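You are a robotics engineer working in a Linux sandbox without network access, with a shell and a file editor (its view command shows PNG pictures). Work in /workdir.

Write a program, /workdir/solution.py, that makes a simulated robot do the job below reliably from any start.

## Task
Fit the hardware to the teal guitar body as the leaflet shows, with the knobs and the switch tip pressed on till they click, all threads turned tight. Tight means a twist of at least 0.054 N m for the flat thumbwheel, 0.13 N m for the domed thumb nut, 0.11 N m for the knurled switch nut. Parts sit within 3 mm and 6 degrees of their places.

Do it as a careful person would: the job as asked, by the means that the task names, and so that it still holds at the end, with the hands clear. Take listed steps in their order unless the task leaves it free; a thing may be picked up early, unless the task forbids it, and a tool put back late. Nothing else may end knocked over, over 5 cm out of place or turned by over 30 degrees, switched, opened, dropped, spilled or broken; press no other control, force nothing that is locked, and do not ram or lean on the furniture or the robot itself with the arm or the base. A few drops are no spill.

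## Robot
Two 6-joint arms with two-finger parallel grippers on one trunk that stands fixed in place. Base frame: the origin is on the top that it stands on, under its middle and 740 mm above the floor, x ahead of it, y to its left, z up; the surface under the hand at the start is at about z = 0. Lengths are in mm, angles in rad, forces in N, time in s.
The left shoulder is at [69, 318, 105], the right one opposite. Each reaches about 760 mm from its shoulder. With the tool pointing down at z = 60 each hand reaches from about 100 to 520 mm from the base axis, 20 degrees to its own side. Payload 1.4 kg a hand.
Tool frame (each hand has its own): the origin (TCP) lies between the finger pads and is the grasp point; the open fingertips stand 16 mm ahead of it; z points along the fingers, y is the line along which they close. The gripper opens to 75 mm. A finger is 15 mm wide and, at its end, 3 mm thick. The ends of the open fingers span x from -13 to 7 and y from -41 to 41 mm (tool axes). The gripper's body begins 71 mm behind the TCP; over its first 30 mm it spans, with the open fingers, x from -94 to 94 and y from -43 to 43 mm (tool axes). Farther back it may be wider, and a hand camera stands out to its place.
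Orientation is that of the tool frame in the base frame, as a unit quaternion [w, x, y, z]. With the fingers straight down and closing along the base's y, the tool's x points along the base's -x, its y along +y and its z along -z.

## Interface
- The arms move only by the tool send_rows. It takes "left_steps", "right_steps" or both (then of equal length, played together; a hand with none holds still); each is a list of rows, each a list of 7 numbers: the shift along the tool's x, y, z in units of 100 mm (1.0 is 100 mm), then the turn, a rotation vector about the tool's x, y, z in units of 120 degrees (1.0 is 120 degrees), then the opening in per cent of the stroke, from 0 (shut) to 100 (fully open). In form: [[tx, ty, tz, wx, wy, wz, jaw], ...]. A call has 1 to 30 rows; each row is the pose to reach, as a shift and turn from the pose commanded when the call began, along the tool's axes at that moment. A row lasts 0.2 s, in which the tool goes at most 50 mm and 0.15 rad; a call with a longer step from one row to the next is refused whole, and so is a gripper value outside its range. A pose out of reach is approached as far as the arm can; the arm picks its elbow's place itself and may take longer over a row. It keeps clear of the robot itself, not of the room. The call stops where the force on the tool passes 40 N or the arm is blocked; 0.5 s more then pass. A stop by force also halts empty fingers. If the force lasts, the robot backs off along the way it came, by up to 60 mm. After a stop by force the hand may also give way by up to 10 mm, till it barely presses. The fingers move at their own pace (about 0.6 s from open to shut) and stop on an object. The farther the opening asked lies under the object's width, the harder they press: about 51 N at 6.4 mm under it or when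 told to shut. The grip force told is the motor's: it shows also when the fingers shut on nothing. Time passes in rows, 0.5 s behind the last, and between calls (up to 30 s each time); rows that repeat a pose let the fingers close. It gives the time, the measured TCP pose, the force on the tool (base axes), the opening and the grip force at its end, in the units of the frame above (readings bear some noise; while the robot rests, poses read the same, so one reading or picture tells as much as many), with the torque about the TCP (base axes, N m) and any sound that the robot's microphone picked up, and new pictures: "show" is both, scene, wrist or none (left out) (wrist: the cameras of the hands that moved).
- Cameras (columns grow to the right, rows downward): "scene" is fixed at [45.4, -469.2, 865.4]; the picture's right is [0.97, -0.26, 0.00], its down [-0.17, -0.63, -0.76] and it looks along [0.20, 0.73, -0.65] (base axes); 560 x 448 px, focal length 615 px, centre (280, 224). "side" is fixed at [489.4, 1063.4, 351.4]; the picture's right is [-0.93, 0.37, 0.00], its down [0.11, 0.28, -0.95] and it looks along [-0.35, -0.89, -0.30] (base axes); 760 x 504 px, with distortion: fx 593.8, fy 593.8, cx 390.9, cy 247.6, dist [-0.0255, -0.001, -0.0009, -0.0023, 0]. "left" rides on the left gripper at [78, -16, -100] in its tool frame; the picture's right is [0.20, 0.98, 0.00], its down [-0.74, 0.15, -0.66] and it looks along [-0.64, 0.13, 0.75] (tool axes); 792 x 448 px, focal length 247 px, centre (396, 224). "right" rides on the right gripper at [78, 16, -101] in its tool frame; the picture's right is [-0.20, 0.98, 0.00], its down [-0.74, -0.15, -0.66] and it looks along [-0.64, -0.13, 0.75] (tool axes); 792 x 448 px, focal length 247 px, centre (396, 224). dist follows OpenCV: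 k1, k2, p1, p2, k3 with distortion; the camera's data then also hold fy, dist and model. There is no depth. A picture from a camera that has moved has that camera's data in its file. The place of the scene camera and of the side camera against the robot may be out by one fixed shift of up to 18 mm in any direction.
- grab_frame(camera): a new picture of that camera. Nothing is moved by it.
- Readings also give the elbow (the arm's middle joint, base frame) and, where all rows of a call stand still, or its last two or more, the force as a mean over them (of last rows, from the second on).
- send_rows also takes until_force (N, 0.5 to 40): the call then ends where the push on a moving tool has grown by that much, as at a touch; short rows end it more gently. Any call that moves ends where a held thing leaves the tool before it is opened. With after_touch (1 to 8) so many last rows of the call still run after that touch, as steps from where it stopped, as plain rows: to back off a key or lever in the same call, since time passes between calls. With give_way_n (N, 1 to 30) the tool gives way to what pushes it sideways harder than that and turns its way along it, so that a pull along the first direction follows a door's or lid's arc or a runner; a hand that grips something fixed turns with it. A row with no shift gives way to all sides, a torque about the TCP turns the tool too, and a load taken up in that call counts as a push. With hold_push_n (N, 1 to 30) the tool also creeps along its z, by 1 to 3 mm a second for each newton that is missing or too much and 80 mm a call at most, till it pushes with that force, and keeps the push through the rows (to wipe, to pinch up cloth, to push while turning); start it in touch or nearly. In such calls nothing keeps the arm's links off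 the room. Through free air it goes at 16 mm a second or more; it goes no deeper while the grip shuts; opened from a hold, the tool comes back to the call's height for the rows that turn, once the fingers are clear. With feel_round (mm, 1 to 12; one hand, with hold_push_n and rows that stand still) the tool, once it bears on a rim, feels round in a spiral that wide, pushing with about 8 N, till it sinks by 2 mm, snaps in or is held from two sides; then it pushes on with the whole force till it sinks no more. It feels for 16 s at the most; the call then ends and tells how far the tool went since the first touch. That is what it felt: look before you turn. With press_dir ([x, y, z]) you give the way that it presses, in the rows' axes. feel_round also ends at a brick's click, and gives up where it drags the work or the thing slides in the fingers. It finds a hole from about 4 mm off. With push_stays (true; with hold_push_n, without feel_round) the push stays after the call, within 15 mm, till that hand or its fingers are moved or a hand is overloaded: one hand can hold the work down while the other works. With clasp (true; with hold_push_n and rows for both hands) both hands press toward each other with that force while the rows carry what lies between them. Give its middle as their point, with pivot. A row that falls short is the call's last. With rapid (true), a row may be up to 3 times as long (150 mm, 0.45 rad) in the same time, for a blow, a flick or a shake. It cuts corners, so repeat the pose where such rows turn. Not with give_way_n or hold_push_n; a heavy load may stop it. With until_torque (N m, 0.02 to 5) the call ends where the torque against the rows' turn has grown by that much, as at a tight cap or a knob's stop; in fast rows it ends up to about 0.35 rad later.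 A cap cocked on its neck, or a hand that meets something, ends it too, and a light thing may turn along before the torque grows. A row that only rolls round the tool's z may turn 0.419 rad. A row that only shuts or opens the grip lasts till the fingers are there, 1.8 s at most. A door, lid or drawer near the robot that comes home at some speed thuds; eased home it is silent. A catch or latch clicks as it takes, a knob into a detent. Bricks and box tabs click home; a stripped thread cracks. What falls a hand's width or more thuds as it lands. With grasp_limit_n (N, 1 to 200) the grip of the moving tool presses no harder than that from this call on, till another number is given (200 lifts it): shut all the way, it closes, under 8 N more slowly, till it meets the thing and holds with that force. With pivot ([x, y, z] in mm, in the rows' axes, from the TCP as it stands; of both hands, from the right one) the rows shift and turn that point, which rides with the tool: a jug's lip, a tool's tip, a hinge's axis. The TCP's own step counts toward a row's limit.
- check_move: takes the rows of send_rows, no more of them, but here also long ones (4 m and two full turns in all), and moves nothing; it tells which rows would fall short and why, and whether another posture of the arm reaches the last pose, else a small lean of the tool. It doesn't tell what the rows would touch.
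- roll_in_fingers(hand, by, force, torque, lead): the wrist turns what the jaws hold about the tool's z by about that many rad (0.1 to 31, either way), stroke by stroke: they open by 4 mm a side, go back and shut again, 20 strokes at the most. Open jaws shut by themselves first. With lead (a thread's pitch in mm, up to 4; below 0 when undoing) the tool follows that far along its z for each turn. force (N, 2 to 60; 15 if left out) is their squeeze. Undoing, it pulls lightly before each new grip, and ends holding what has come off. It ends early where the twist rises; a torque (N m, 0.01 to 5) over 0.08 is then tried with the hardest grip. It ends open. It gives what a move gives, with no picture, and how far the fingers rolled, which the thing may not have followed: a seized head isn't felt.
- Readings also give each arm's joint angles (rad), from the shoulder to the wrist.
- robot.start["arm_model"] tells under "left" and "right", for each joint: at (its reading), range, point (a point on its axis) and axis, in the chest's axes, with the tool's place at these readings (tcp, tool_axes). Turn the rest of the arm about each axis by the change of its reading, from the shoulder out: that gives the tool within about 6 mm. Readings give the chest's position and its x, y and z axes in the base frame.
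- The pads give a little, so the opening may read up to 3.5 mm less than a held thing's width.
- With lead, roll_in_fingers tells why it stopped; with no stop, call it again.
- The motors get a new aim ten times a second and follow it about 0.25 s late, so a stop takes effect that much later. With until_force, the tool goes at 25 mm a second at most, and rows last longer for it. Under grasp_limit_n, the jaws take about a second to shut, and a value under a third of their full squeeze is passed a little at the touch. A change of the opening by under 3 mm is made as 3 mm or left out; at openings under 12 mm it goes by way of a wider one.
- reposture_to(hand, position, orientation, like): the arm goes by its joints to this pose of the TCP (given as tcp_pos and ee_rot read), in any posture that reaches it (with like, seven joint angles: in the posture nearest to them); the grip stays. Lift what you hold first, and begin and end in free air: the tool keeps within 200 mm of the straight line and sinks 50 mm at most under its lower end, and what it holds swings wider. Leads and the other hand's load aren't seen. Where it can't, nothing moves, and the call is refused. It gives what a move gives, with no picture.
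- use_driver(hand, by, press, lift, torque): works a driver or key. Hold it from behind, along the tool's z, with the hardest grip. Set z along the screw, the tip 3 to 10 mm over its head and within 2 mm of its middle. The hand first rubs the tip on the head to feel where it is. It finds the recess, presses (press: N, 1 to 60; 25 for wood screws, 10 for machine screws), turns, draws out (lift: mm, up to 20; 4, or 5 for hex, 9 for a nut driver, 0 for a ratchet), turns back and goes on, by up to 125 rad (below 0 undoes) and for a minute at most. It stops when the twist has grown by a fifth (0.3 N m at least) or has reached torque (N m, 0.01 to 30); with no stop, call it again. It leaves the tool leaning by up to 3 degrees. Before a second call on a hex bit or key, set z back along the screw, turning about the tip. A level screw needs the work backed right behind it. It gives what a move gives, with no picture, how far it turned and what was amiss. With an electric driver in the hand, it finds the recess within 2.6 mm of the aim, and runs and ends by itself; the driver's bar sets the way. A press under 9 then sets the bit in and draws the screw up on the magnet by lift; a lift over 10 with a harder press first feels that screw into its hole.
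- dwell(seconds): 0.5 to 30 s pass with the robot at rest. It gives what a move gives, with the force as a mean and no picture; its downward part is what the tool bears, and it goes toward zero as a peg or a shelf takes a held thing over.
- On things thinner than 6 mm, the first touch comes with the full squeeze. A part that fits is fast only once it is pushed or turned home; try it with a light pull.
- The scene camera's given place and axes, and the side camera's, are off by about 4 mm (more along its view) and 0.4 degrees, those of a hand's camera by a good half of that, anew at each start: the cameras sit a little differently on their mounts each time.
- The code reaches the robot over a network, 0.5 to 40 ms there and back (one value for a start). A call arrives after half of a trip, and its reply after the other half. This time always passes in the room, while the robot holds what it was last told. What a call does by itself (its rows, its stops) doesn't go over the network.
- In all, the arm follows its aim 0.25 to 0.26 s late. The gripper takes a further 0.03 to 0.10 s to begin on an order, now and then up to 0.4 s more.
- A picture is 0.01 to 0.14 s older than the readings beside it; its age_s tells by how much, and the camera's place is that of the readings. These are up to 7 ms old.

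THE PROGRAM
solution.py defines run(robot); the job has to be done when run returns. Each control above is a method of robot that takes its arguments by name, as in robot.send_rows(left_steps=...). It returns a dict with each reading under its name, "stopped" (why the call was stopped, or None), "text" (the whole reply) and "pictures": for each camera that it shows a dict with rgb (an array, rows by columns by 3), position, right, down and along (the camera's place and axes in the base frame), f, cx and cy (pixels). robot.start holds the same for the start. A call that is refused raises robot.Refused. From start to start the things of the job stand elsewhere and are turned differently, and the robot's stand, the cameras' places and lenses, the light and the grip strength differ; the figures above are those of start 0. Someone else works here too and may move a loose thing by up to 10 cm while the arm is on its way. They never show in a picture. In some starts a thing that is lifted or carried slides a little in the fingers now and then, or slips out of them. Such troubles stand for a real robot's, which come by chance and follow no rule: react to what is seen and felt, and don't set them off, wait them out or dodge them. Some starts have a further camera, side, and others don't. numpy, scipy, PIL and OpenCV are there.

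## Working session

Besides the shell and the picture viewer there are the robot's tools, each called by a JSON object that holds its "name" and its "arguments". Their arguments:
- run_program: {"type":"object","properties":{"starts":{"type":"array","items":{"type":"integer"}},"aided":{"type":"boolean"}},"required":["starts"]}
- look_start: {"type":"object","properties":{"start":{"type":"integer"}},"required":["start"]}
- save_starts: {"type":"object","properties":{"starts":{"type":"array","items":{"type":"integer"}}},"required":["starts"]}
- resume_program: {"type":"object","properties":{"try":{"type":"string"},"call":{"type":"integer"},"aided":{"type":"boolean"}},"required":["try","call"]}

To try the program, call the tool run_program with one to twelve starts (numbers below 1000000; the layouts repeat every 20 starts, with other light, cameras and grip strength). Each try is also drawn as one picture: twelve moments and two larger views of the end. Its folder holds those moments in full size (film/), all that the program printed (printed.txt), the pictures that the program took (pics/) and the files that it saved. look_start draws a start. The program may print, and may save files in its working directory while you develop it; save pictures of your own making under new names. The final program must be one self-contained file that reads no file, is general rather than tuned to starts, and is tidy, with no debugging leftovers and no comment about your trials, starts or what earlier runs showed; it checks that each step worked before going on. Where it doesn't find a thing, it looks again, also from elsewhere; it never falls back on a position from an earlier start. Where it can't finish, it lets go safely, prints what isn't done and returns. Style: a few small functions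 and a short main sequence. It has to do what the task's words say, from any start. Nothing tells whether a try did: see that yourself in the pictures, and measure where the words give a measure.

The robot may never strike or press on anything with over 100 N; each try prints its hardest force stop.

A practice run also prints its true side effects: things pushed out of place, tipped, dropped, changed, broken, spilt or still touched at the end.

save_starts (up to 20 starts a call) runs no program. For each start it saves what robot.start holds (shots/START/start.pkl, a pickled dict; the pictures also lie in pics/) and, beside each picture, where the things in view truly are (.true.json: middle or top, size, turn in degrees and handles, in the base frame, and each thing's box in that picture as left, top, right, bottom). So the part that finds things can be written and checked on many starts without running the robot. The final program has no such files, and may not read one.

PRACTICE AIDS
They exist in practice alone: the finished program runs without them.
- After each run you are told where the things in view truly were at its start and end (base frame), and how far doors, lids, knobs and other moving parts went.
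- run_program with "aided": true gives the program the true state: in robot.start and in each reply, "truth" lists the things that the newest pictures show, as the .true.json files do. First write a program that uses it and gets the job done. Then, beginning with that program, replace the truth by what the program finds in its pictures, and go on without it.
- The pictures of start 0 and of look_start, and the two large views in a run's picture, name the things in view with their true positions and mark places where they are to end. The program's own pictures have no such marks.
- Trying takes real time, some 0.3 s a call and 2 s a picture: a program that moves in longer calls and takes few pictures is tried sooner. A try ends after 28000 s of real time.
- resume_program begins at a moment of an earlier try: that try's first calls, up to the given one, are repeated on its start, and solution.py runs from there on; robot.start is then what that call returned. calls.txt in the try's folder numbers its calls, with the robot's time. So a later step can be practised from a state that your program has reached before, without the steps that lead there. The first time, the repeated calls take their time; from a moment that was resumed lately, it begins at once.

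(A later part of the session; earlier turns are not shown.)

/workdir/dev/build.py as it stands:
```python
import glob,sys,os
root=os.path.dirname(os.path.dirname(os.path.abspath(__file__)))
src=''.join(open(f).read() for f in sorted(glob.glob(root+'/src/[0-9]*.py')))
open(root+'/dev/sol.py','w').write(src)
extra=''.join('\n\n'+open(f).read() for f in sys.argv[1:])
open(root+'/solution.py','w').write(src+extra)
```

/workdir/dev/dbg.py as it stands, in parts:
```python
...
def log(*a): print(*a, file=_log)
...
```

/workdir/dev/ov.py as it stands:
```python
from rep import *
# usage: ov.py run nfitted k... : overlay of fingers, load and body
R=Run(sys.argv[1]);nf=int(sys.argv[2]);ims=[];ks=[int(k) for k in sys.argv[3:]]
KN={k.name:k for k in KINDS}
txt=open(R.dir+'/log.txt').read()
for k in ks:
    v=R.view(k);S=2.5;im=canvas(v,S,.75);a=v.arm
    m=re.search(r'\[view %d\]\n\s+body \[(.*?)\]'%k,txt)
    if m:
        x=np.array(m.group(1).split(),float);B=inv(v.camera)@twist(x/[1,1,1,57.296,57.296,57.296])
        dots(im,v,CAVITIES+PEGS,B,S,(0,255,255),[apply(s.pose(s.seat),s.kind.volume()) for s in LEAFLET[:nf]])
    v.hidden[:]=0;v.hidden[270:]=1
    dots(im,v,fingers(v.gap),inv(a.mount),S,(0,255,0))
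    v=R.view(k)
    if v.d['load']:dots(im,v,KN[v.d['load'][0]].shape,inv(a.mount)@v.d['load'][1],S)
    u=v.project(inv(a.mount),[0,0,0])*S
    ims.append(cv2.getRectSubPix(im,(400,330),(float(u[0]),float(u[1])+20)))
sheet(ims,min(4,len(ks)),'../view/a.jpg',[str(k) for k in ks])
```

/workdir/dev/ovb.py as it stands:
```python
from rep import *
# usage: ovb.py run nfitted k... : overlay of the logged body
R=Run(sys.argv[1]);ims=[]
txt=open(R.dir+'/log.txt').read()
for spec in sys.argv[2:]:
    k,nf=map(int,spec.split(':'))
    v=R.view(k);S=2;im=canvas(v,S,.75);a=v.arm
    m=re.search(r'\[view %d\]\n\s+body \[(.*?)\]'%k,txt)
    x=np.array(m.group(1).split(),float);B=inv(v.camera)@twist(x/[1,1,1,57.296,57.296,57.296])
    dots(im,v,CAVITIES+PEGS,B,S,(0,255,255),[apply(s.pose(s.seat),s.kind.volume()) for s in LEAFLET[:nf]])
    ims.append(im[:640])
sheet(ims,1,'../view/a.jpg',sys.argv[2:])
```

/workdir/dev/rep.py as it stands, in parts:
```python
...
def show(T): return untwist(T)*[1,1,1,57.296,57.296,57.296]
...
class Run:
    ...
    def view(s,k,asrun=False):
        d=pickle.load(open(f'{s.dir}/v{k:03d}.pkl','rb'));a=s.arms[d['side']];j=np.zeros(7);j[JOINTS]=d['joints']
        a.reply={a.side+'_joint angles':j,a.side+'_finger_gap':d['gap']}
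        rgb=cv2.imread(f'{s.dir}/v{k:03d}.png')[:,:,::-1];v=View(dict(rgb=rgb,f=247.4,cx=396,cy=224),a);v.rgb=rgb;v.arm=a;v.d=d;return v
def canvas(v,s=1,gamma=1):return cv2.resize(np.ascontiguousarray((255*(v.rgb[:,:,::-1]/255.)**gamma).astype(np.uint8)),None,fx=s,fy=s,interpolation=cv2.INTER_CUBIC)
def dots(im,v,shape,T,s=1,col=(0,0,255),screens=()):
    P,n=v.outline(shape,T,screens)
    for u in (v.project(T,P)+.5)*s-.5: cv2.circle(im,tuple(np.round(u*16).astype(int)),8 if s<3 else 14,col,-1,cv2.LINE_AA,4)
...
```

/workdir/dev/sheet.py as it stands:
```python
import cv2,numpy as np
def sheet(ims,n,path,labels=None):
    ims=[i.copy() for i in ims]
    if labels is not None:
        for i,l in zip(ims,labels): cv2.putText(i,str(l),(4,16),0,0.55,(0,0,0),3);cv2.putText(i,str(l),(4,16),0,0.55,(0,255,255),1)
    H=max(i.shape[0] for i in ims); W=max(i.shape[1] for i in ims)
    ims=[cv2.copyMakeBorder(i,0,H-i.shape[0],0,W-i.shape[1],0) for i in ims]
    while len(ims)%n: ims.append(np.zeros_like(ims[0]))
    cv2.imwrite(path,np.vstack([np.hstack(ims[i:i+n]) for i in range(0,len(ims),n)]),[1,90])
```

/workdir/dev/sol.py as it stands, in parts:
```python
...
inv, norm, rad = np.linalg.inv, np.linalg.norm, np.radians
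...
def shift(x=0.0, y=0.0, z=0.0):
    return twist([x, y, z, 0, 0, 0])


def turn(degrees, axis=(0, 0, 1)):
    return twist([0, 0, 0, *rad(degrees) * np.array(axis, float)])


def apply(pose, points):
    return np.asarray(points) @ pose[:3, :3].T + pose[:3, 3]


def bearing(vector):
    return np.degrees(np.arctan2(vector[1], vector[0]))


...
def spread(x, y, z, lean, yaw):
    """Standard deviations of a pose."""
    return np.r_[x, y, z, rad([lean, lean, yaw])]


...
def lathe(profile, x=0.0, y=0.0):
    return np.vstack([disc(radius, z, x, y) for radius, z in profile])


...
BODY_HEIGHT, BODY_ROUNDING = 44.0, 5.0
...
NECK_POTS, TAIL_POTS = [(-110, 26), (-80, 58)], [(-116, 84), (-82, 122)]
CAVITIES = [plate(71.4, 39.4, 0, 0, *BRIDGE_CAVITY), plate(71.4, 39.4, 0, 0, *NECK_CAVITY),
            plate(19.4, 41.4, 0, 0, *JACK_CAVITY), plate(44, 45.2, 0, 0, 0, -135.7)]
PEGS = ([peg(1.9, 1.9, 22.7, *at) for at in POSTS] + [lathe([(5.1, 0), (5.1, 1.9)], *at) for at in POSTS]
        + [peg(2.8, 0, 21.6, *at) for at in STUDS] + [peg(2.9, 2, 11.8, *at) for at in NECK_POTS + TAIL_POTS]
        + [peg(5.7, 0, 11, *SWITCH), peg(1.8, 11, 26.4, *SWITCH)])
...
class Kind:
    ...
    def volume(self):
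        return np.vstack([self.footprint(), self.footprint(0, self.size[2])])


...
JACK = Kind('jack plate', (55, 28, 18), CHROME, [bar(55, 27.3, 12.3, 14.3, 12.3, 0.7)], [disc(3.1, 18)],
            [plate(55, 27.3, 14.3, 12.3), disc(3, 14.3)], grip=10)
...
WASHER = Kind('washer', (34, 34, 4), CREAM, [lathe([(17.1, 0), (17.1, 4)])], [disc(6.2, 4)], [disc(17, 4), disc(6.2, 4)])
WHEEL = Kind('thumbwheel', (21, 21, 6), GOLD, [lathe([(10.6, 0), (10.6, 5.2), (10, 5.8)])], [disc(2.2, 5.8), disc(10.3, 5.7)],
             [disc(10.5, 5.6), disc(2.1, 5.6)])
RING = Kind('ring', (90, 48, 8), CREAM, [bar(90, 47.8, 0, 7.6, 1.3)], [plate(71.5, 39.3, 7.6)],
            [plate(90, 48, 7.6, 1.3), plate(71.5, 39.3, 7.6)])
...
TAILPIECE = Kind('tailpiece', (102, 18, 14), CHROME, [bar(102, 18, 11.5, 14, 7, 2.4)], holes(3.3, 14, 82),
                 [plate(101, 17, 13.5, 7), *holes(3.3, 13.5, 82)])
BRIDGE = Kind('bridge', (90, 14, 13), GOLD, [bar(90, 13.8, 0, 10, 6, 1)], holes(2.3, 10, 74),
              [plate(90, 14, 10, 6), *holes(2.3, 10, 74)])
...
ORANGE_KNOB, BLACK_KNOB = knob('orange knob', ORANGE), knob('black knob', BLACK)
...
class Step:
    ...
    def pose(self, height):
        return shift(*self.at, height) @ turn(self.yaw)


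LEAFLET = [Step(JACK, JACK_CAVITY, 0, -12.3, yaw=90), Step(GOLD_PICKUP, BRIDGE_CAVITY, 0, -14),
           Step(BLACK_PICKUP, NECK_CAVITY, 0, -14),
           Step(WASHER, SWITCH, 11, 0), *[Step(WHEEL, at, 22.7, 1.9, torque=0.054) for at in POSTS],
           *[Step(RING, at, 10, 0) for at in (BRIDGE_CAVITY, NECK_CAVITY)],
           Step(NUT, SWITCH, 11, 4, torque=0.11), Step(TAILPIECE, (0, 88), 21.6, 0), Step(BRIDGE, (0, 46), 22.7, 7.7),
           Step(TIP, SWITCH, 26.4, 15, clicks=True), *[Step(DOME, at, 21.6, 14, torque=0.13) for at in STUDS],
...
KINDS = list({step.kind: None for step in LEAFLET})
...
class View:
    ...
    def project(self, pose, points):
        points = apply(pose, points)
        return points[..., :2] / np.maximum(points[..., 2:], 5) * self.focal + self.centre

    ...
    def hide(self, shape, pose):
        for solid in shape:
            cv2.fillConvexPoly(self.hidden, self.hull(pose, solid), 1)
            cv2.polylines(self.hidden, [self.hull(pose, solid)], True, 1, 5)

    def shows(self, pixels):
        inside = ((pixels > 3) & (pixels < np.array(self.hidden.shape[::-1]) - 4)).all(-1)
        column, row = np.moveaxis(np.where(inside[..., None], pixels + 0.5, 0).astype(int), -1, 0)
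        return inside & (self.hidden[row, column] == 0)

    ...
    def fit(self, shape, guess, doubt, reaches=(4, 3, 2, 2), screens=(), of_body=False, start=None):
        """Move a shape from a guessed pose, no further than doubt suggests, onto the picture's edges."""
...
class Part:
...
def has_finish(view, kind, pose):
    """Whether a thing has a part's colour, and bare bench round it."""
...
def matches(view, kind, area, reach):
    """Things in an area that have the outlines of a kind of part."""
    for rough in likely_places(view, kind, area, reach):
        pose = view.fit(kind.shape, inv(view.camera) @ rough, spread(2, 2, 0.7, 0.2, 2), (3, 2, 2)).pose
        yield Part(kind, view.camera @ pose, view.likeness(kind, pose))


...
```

```bash
cd /workdir/dev; grep -A9 "#906 " ../runs/026_start46/log.txt | cut -c1-330; python3 - <<'E'
from rep import *
R=Run('026_start46')
for k in(211,212,213,214):
    v=R.view(k);print(k,v.joints,show(v.arm.hand))
print(v.arm.limits.T)
E
sed -n 905,913p ../runs/026_start46/calls.txt | cut -c1-200; python3 - <<'E'
import cv2,numpy as np
a=[cv2.imread(f'/workdir/runs/026_start46/v{k}.png')[:330] for k in (213,214)];cv2.imwrite('/workdir/view/a.jpg',np.hstack(a))
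E
```

```text
  #906 t=1059.8 rows r n=14 {'rapid': True, 'until_torque': 0.258} z=74.6 Fz=-0.2 gap=16.3 
    turned 222.708694967351 1780.1798694714676 [-0.16, 0.07, 0.04] [  2.17  -2.51  16.57  -6.54 -11.77 -66.51]
  #907 t=1061.2 rows r n=1  z=74.8 Fz=-0.5 gap=29.4 
  #908 t=1064.8 rows r n=15 {'rapid': True} z=74.5 Fz=0.9 gap=31.0 
  [view 214]
    body [ 351.12 -141.86   44.41    1.36    0.97   -0.14] edges 47 sup 0.24
    BODY [ 349.56 -135.3    44.59    0.53    0.32    5.99] edges 170 sup 0.78
    off [-14.74  22.73   1.63]
  #910 t=1069.6 rows r n=18  z=75.3 Fz=2.5 gap=31.0 right hand out of reach, approached as far as the arm can: row 18 (row 18: joint 6 at its end (1 is at the shoulder); short by 2.0 mm and 0.052 rad)
    off [-5.1  21.49  0.64]
211 [ 0.81  0.34  1.6   1.3   1.37 -1.94] [315.04 -54.38  62.17  16.54  -3.82 154.62]
212 [ 0.81  0.35  1.59  1.3   1.37 -1.94] [315.84 -53.71  61.72  16.53  -3.77 154.34]
213 [ 0.81  0.35  1.59  1.3   1.37 -1.95] [315.34 -54.78  60.34  16.65  -3.26 154.82]
214 [ 0.78  0.35  1.61  1.36  1.37 -1.78] [304.84 -78.81  60.66  18.11   2.07 143.38]
[[-2.58 -1.54  0.03 -1.54  0.03 -2.06]
 [ 3.02  2.06  3.05  1.54  3.11  2.06]]
905 1055.9 s send_rows
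906 1059.8 s send_rows
907 1061.2 s send_rows
908 1064.8 s send_rows
909 1064.8 s grab_frame
910 1069.6 s send_rows
911 1071.9 s send_rows
912 1073.8 s send_rows
913 1074.8 s send_rows
```

View /workdir/view/a.jpg

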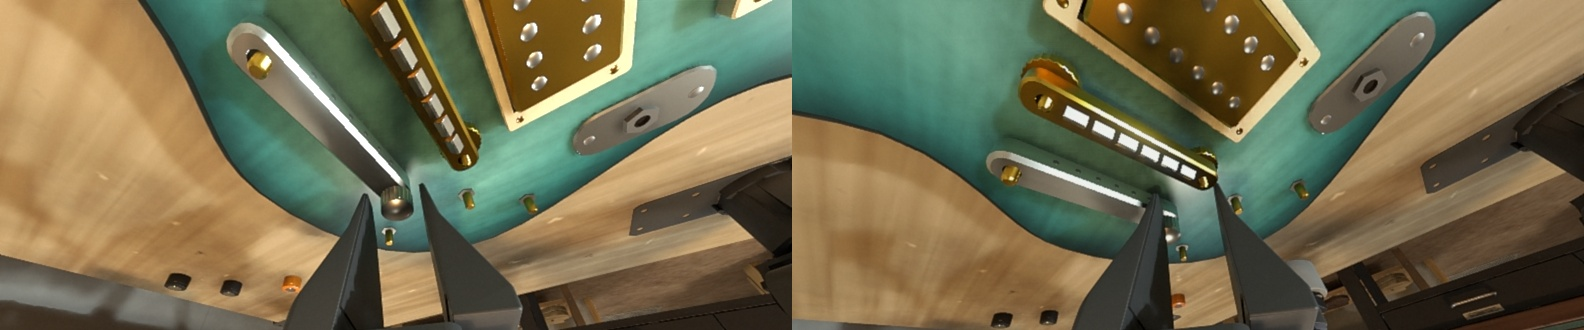

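```bash
cd /workdir/dev; sed -i 's/dots(im,v,CAVITIES+PEGS,B,S,(0,255,255),\(.*\))$/dots(im,v,CAVITIES+PEGS,B,S,(0,255,255),\1,True)/' ovb.py ov.py; sed -i 's/col=(0,0,255),screens=()):/col=(0,0,255),screens=(),body=False):/; s/P,n=v.outline(shape,T,screens)/P,n=v.outline(shape,T,screens,body)/' rep.py; python3 ovb.py 026_start46 203:12; cp ../view/a.jpg ../view/b.jpg; sed -n '33,56p' /tmp/026_start53.txt | cut -c1-110;  sed -n '104,113p' /tmp/026_start53.txt | cut -c1-110; sed -i 's/S=2.5;im/S=3;im/' ov.py; python3 ov.py 026_start53 0 27 28 32 35 53 54 58 64
```

```text
CHECKPOINT 52 0 jack plate 
 arm left 0
 cpu 1.7
v26 spot [401.76 507.94 0.39 0.04 -0.06 91.62] score 0.87 moved [ 3.4 -2.31] 0.9434141025829916
 #59 t=91.0 rows l n=5 push3 z=18.6 Fz=4.6 gap=41.9 
v27 part [402.17 504.47 3.33 0. 0. 92.41] like 0.85
 landed True [3.01 0.67]
 #65 t=95.7 rows l n=3 push3 z=29.7 Fz=3.6 gap=26.0 
 raised -11.5618700252823 -11.465880153934288
v28 held [ -3.63 0. -11.47] [ -3.17 -0.14 -11.47 0.12 0.21 1.44] like 0.90 sup 0.68
CHECKPOINT 67 0 jack plate held
 ease 0.23190474932474614 180
v29 body [352.83 52.7 45.1 -0.24 0.19 -2.44] edges 529 sup 0.80
 held [ -3.17 -0.14 -11.47] [ -3.1 -0.24 -11.47 0.12 0.21 0.32] like 0.94 sup 0.83
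v30 body [352.29 51.82 45.26 -0.17 0.12 -2.48] edges 506 sup 0.75
 held [ -3.17 -0.14 -11.47] [ -3.32 -0.24 -11.47 0.12 0.21 0.34] like 0.95 sup 0.78
v31 body [352.97 51.8 46.17 -0.33 0.05 -2.42] edges 509 sup 0.76
 held [ -3.17 -0.14 -11.47] [ -3.3 -0.2 -11.47 0.12 0.21 0.31] like 0.96 sup 0.80
 off [-0.57 0.19 -0.04 -0.16 -0.09 -0. ]
 #78 t=110.4 rows l n=4 push4 z=73.9 Fz=4.1 gap=26.0 
v32 body [352.7 51.46 45.74 -0.33 0.02 -2.4 ] edges 522 sup 0.77
 AT [0. 0.] [ 0.05 -0.1 0.91] in hand [ 0.05 -0.1 -0. ]
v33 body [352.83 52.35 45.52 -0.21 0.11 -2.43] edges 526 sup 0.77
 held [ -3.17 -0.14 -11.47] [ -3.32 -0.25 -11.47 0.11 0.21 0.1 ] like 0.95 sup 0.82
 #140 t=160.6 rows l n=6 push3 z=31.3 Fz=1.5 gap=26.0 
 arm left 0
v51 spot [151.04 118.47 0.67 0.03 -0.01 86.8 ] score 0.91 moved [ 1.41 -1.68] -3.1997564516274224
 #150 t=168.9 rows l n=5 push3 z=19.6 Fz=4.4 gap=41.9 
v52 part [149.47 119.49 3.14 -0. -0. -92.27] like 0.79
 landed True [1.46 2.23]
 #155 t=173.4 rows l n=3 push3 z=30.1 Fz=3.4 gap=26.0 
 raised -10.950392525834443 -10.544693623573052
v53 held [ -2.36 0. -10.54] [ -2.59 -0.16 -10.54 -0.2 0.33 -0.33] like 0.89 sup 0.86
CHECKPOINT 157 0 jack plate held
```

View /workdir/view/b.jpg

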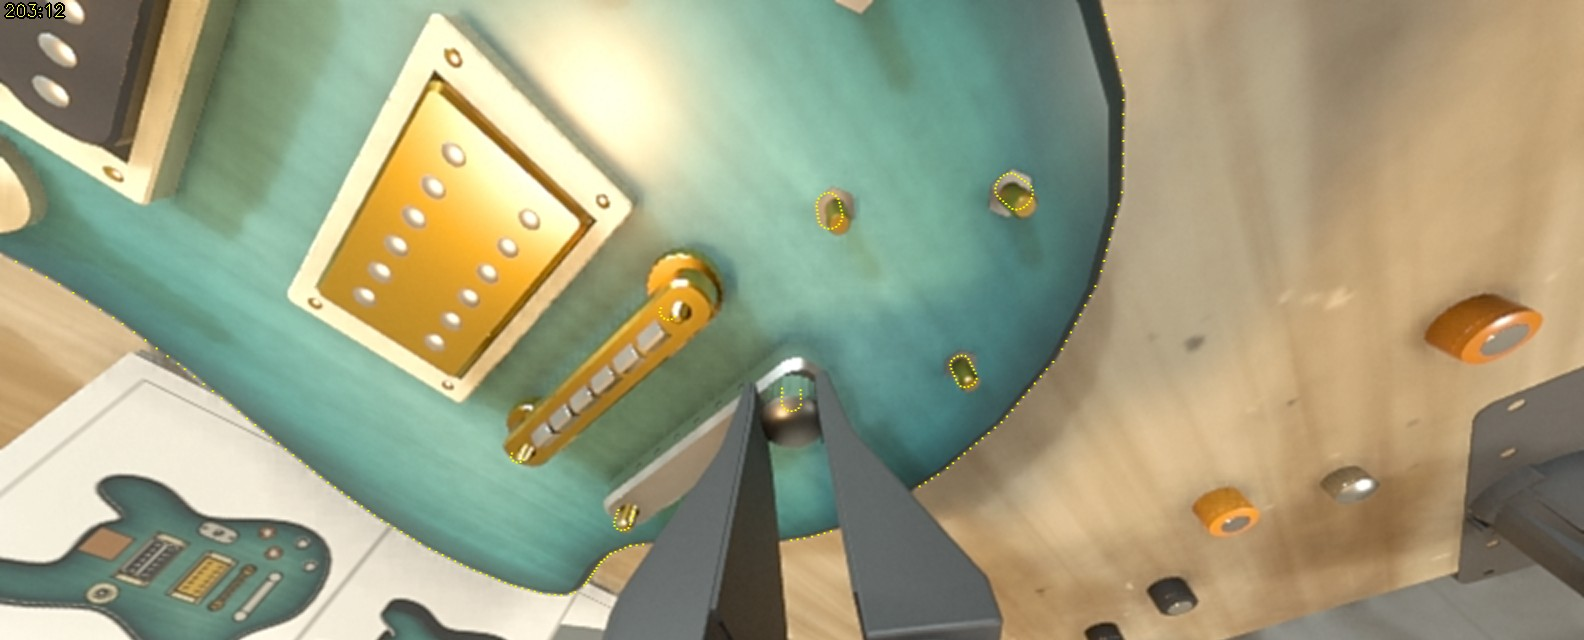

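View /workdir/view/a.jpg

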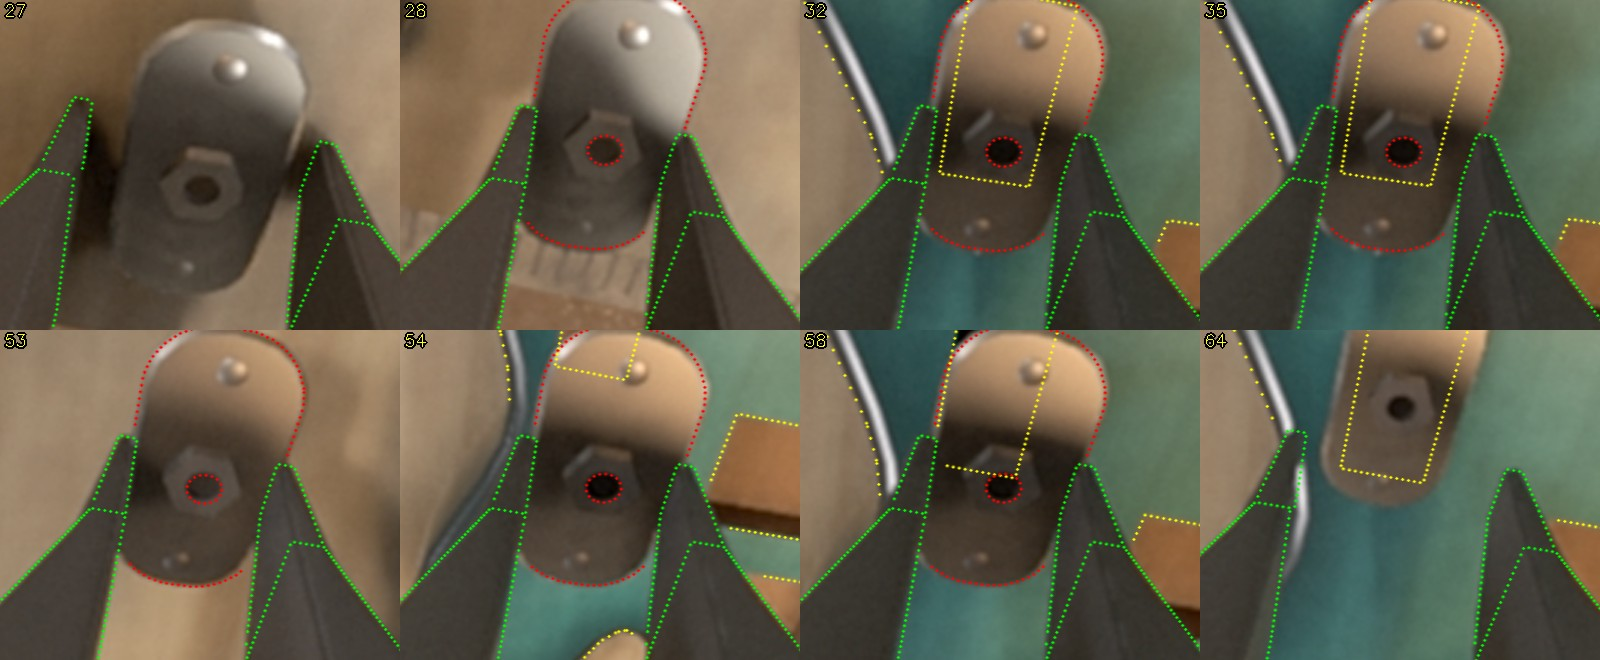

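```bash
cd /workdir/dev; python3 build.py; cat > refit2.py <<'E'
from rep import *
KN={k.name:k for k in KINDS}
def load(name,upto=99):
    R=Run(name);L=open(R.dir+'/log.txt').read().split('\n');idx=0;out=[]
    for i,l in enumerate(L):
        if l.startswith('CHECKPOINT'):idx=int(l.split()[2])
        m=re.match(r'\s+body \[(.*?)\] edges',l)
        if not m or '[view' not in L[i-1] or idx>upto or idx<3:continue
        k=int(re.search(r'\d+',L[i-1]).group());nxt=L[i+1].split();x=np.array(m.group(1).split(),float);v=R.view(k);ld=v.d['load']
        if name=='025_start47' and 80<k<140: continue
        if ld:v.hide([KN[ld[0]].volume()],inv(v.arm.mount)@ld[1])
        del v.rgb
        out.append((name,k,v,idx,ld and inv(v.arm.mount)@ld[1],x,nxt[0] if nxt else ''))
    return out
D=load('025_start43',14)+load('025_start47',8)+load('026_start53',8)+load('026_start46',12)[:-1]
def test(label,pegs,use,doubt=spread(3,3,2,1,1)):
    tilts=[];hits=[];sup=[];t=time.time()
    for name,k,v,idx,held,x,tag in D:
        step=LEAFLET[idx];fitted=[Part(s.kind,s.pose(s.seat)) for s in LEAFLET[:idx+(held is None)]]
        screens=[apply(p.pose,p.kind.volume()) for p in fitted if p.kind not in use]
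        extra=[np.maximum(apply(p.pose,s),[-999,-999,0]) for p in fitted if p.kind in use for s in p.kind.solids]
        guess=shift(*x[:2],BODY_HEIGHT)@turn(x[5])
        f=v.fit(CAVITIES+pegs+extra,inv(v.camera)@guess,doubt,(8,6,4,3,2,2),screens,True);sup.append(f.support)
        b=show(v.camera@f.pose);tilts.append((idx,norm(b[3:5])))
        if held is not None and tag in('AT','pull') and step.kind.round:
            o=(inv(f.pose@step.pose(0))@held)[:3,3];h=apply(inv(held)@f.pose@step.pose(0),[0,0,o[2]])
            if o[2]<step.entry-1.1 and not(idx==13):hits.append((idx,*-h[:2]))
    tilts=np.array(tilts);hits=np.array(hits);w=np.isin(hits[:,0],(4,5))
    print(label,'tilt rms',np.array([np.sqrt((tilts[(tilts[:,0]>=a)&(tilts[:,0]<b),1]**2).mean()) for a,b in((3,8),(8,12),(12,14),(14,18))]),'hits',len(hits),'wheel',hits[w,1:].mean(0),hits[w,1:].std(0),'other',hits[~w,1:].mean(0),hits[~w,1:].std(0),'sup',np.percentile(sup,[0,5,50]),'%.2fs'%((time.time()-t)/len(D)))
POTS=NECK_POTS+TAIL_POTS
hexes=lambda r,h:[lathe([(r,0),(r,h)],*at) for at in POTS]
if __name__=='__main__':
    print(len(D))
    test('base',PEGS,())
    test('hex',PEGS+hexes(4.7,2),())
    test('hex ring',PEGS+hexes(4.7,2),(RING,))
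    test('hex all',PEGS+hexes(4.7,2),(RING,JACK,WASHER,WHEEL,BRIDGE,ORANGE_KNOB,BLACK_KNOB))
    test('hex tight',PEGS+hexes(4.7,2),(),spread(3,3,1,.3,1))
E
time python3 refit2.py
```

```text
356
base tilt rms [0.3  0.39 0.71 0.4 ] hits 21 wheel [0.51 0.25] [0.39 0.35] other [ 0.24 -0.01] [0.41 0.32] sup [0.56 0.64 0.81] 0.03s
hex tilt rms [0.29 0.39 0.36 0.3 ] hits 21 wheel [0.53 0.23] [0.39 0.35] other [ 0.25 -0.01] [0.42 0.32] sup [0.65 0.69 0.81] 0.03s
hex ring tilt rms [0.29 0.42 0.58 0.32] hits 21 wheel [0.53 0.23] [0.39 0.35] other [ 0.33 -0.22] [0.42 0.44] sup [0.52 0.65 0.77] 0.04s
hex all tilt rms [0.27 0.46 0.39 0.21] hits 22 wheel [0.46 0.01] [0.49 0.44] other [ 0.28 -0.13] [0.63 0.47] sup [0.2  0.54 0.71] 0.04s
hex tight tilt rms [0.27 0.36 0.3  0.24] hits 23 wheel [0.52 0.24] [0.39 0.35] other [ 0.25 -0.02] [0.44 0.32] sup [0.66 0.7  0.81] 0.04s
real	1m13.624s
user	1m11.650s
sys	0m1.892s
```

```bash
cd /workdir/dev; sed -n '13,32p' /tmp/026_start53.txt | grep -E "tail|0\.[67][0-9]*$" | cut -c1-80; sed -n '562,566p;594,612p' /tmp/026_start53.txt | grep -v cpu| cut -c1-150; sed -n '429,445p' /tmp/026_start53.txt | cut -c1-260; grep -h "would meet" ../runs/026_start53/log.txt | grep -v check | cut -c1-400; cat > t3.py <<'E'
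from rep import *
R=Run('026_start53');P=R.body@inv(shift(345,65.5,43))@shift(591,473)@turn(100);P[2,3]=0;ims=[];print(show(P))
for k in range(14,26):
    v=R.view(k);T=inv(v.camera)@P;u=v.project(T,[0,0,7])
    if v.shows(u):
        area=shift(*v.camera[:2,3])@turn(bearing(v.camera[:3,2]))@shift(150)
        m=[(round(p.score,2),has_finish(v,TAILPIECE,inv(v.camera)@p.pose),round(norm(p.place-P[:2,3]))) for p in matches(v,TAILPIECE,area,(160,280)) if norm(p.place-P[:2,3])<40]
        print(k,u,(inv(area)@P)[:2,3],m);im=canvas(v,2);dots(im,v,TAILPIECE.shape,T,2);ims.append(cv2.getRectSubPix(im,(300,240),tuple(map(float,u*2))))
sheet(ims,5,'../view/a.jpg',['']*len(ims))
E
python3 t3.py
```

```text
tailpiece [617.08 448.54 0.2 0. 0. 101.45] 0.841963602951514
switch tip [108.55 192.85 -0.04 0. 0. -93.28] 0.7208206739609018
CHECKPOINT 758 9 tailpiece 
 arm left 0
v199TROUBLE the tailpiece is no longer where it was
 arm left 0
v200TROUBLE the tailpiece is no longer where it was
v227TROUBLE the tailpiece is no longer where it was
 arm left 0
TROUBLE a pose is out of reach
Traceback (most recent call last):
 File "solution.py", line 1437, in run
CHECKPOINT 560 7 ring 
 arm right 0
v151 spot [496.73 297.84 1.19 0.14 -0.14 87.08] score 0.94 moved [ 1.97 -3.85] 0.40195254886880605
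 #568 t=594.9 rows l n=5 push3 z=14.7 Fz=3.7 gap=62.3 
v152 part [496.67 297.23 0.81 0. -0. 87.1 ] like 0.88
 landed True [0.56 0.51]
v153 held [-0.56 0. -0.13] [-0.39 0.24 -0.13 0.22 0.02 0.32] like 0.83 sup 0.82
 check left hand would fall short: row 5, 6, 7, 8, 9, 10 (row 5: joint 6 at its end (1 is at the shoulder); short by 
 check left hand would fall short: row 5, 6, 7, 8, 9, 10 (row 5: joint 6 at its end (1 is at the shoulder); short by 
 check right hand would fall short: row 9, 10 (row 9: the arm would meet the robot's body; short by 6.0 mm and 0.0 ra
 #582 t=606.1 rows l n=6 push3 z=21.1 Fz=3.7 gap=46.2 
 check right hand would fall short: row 4, 5, 6, 7, 8, 9, 10 (row 4: the arm would meet the other arm; short by 57.0 
v154 spot [147.3 4.82 3.82 0.1 -0.07 150.02] score 0.94 moved [-0.45 4.19] 0.021809720262922383
 #591 t=618.0 rows r n=3 z=44.0 Fz=1.2 gap=62.3 right hand out of reach, approached as far as the arm can: row 2 (row 2: the arm would meet the robot's body; short by 4.0
TROUBLE the robot is in the way of its right hand
 arm right 0
v155 cpu 1.4
  #591 t=618.0 rows r n=3  z=44.0 Fz=1.2 gap=62.3 right hand out of reach, approached as far as the arm can: row 2 (row 2: the arm would meet the robot's body; short by 4.0 mm and 0.0 rad)
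[615.8  450.49   0.     0.     0.    97.77]
18 [730.38 259.83] [118.4 471.3] []
19 [673.9  220.94] [ 75.97 352.27] []
22 [ 65.44 166.73] [ -27.36 -336.28] []
23 [126.22 103.57] [ -59.87 -253.92] [(np.float64(0.93), np.False_, 4)]
24 [374.12 231.01] [114.77 -29.05] [(np.float64(0.84), np.True_, 2)]
```

View /workdir/view/a.jpg

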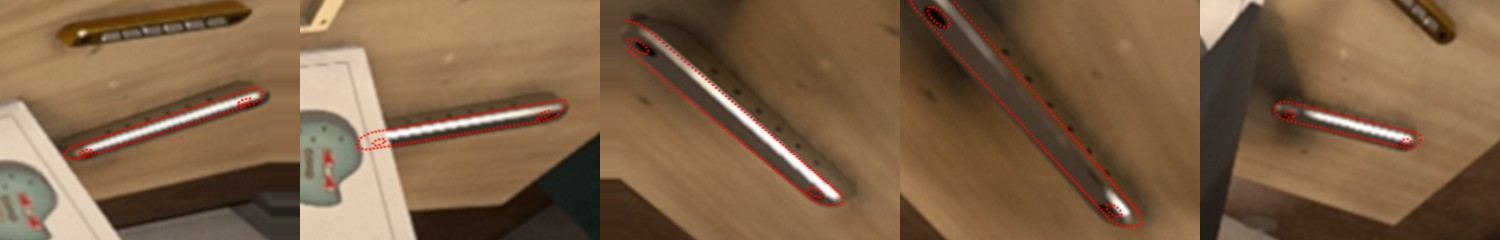

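```bash
cd /workdir; ls; wc -l src/*
```

```text
dev
pics
runs
shots
solution.py
src
src_v3
src_v4
start0
view
   81 src/10_geometry.py
  158 src/20_shapes.py
  186 src/30_vision.py
  230 src/40_arm.py
   96 src/50_body.py
   94 src/60_parts.py
  269 src/70_fetch.py
  189 src/80_fit.py
   69 src/90_main.py
 1372 total
```

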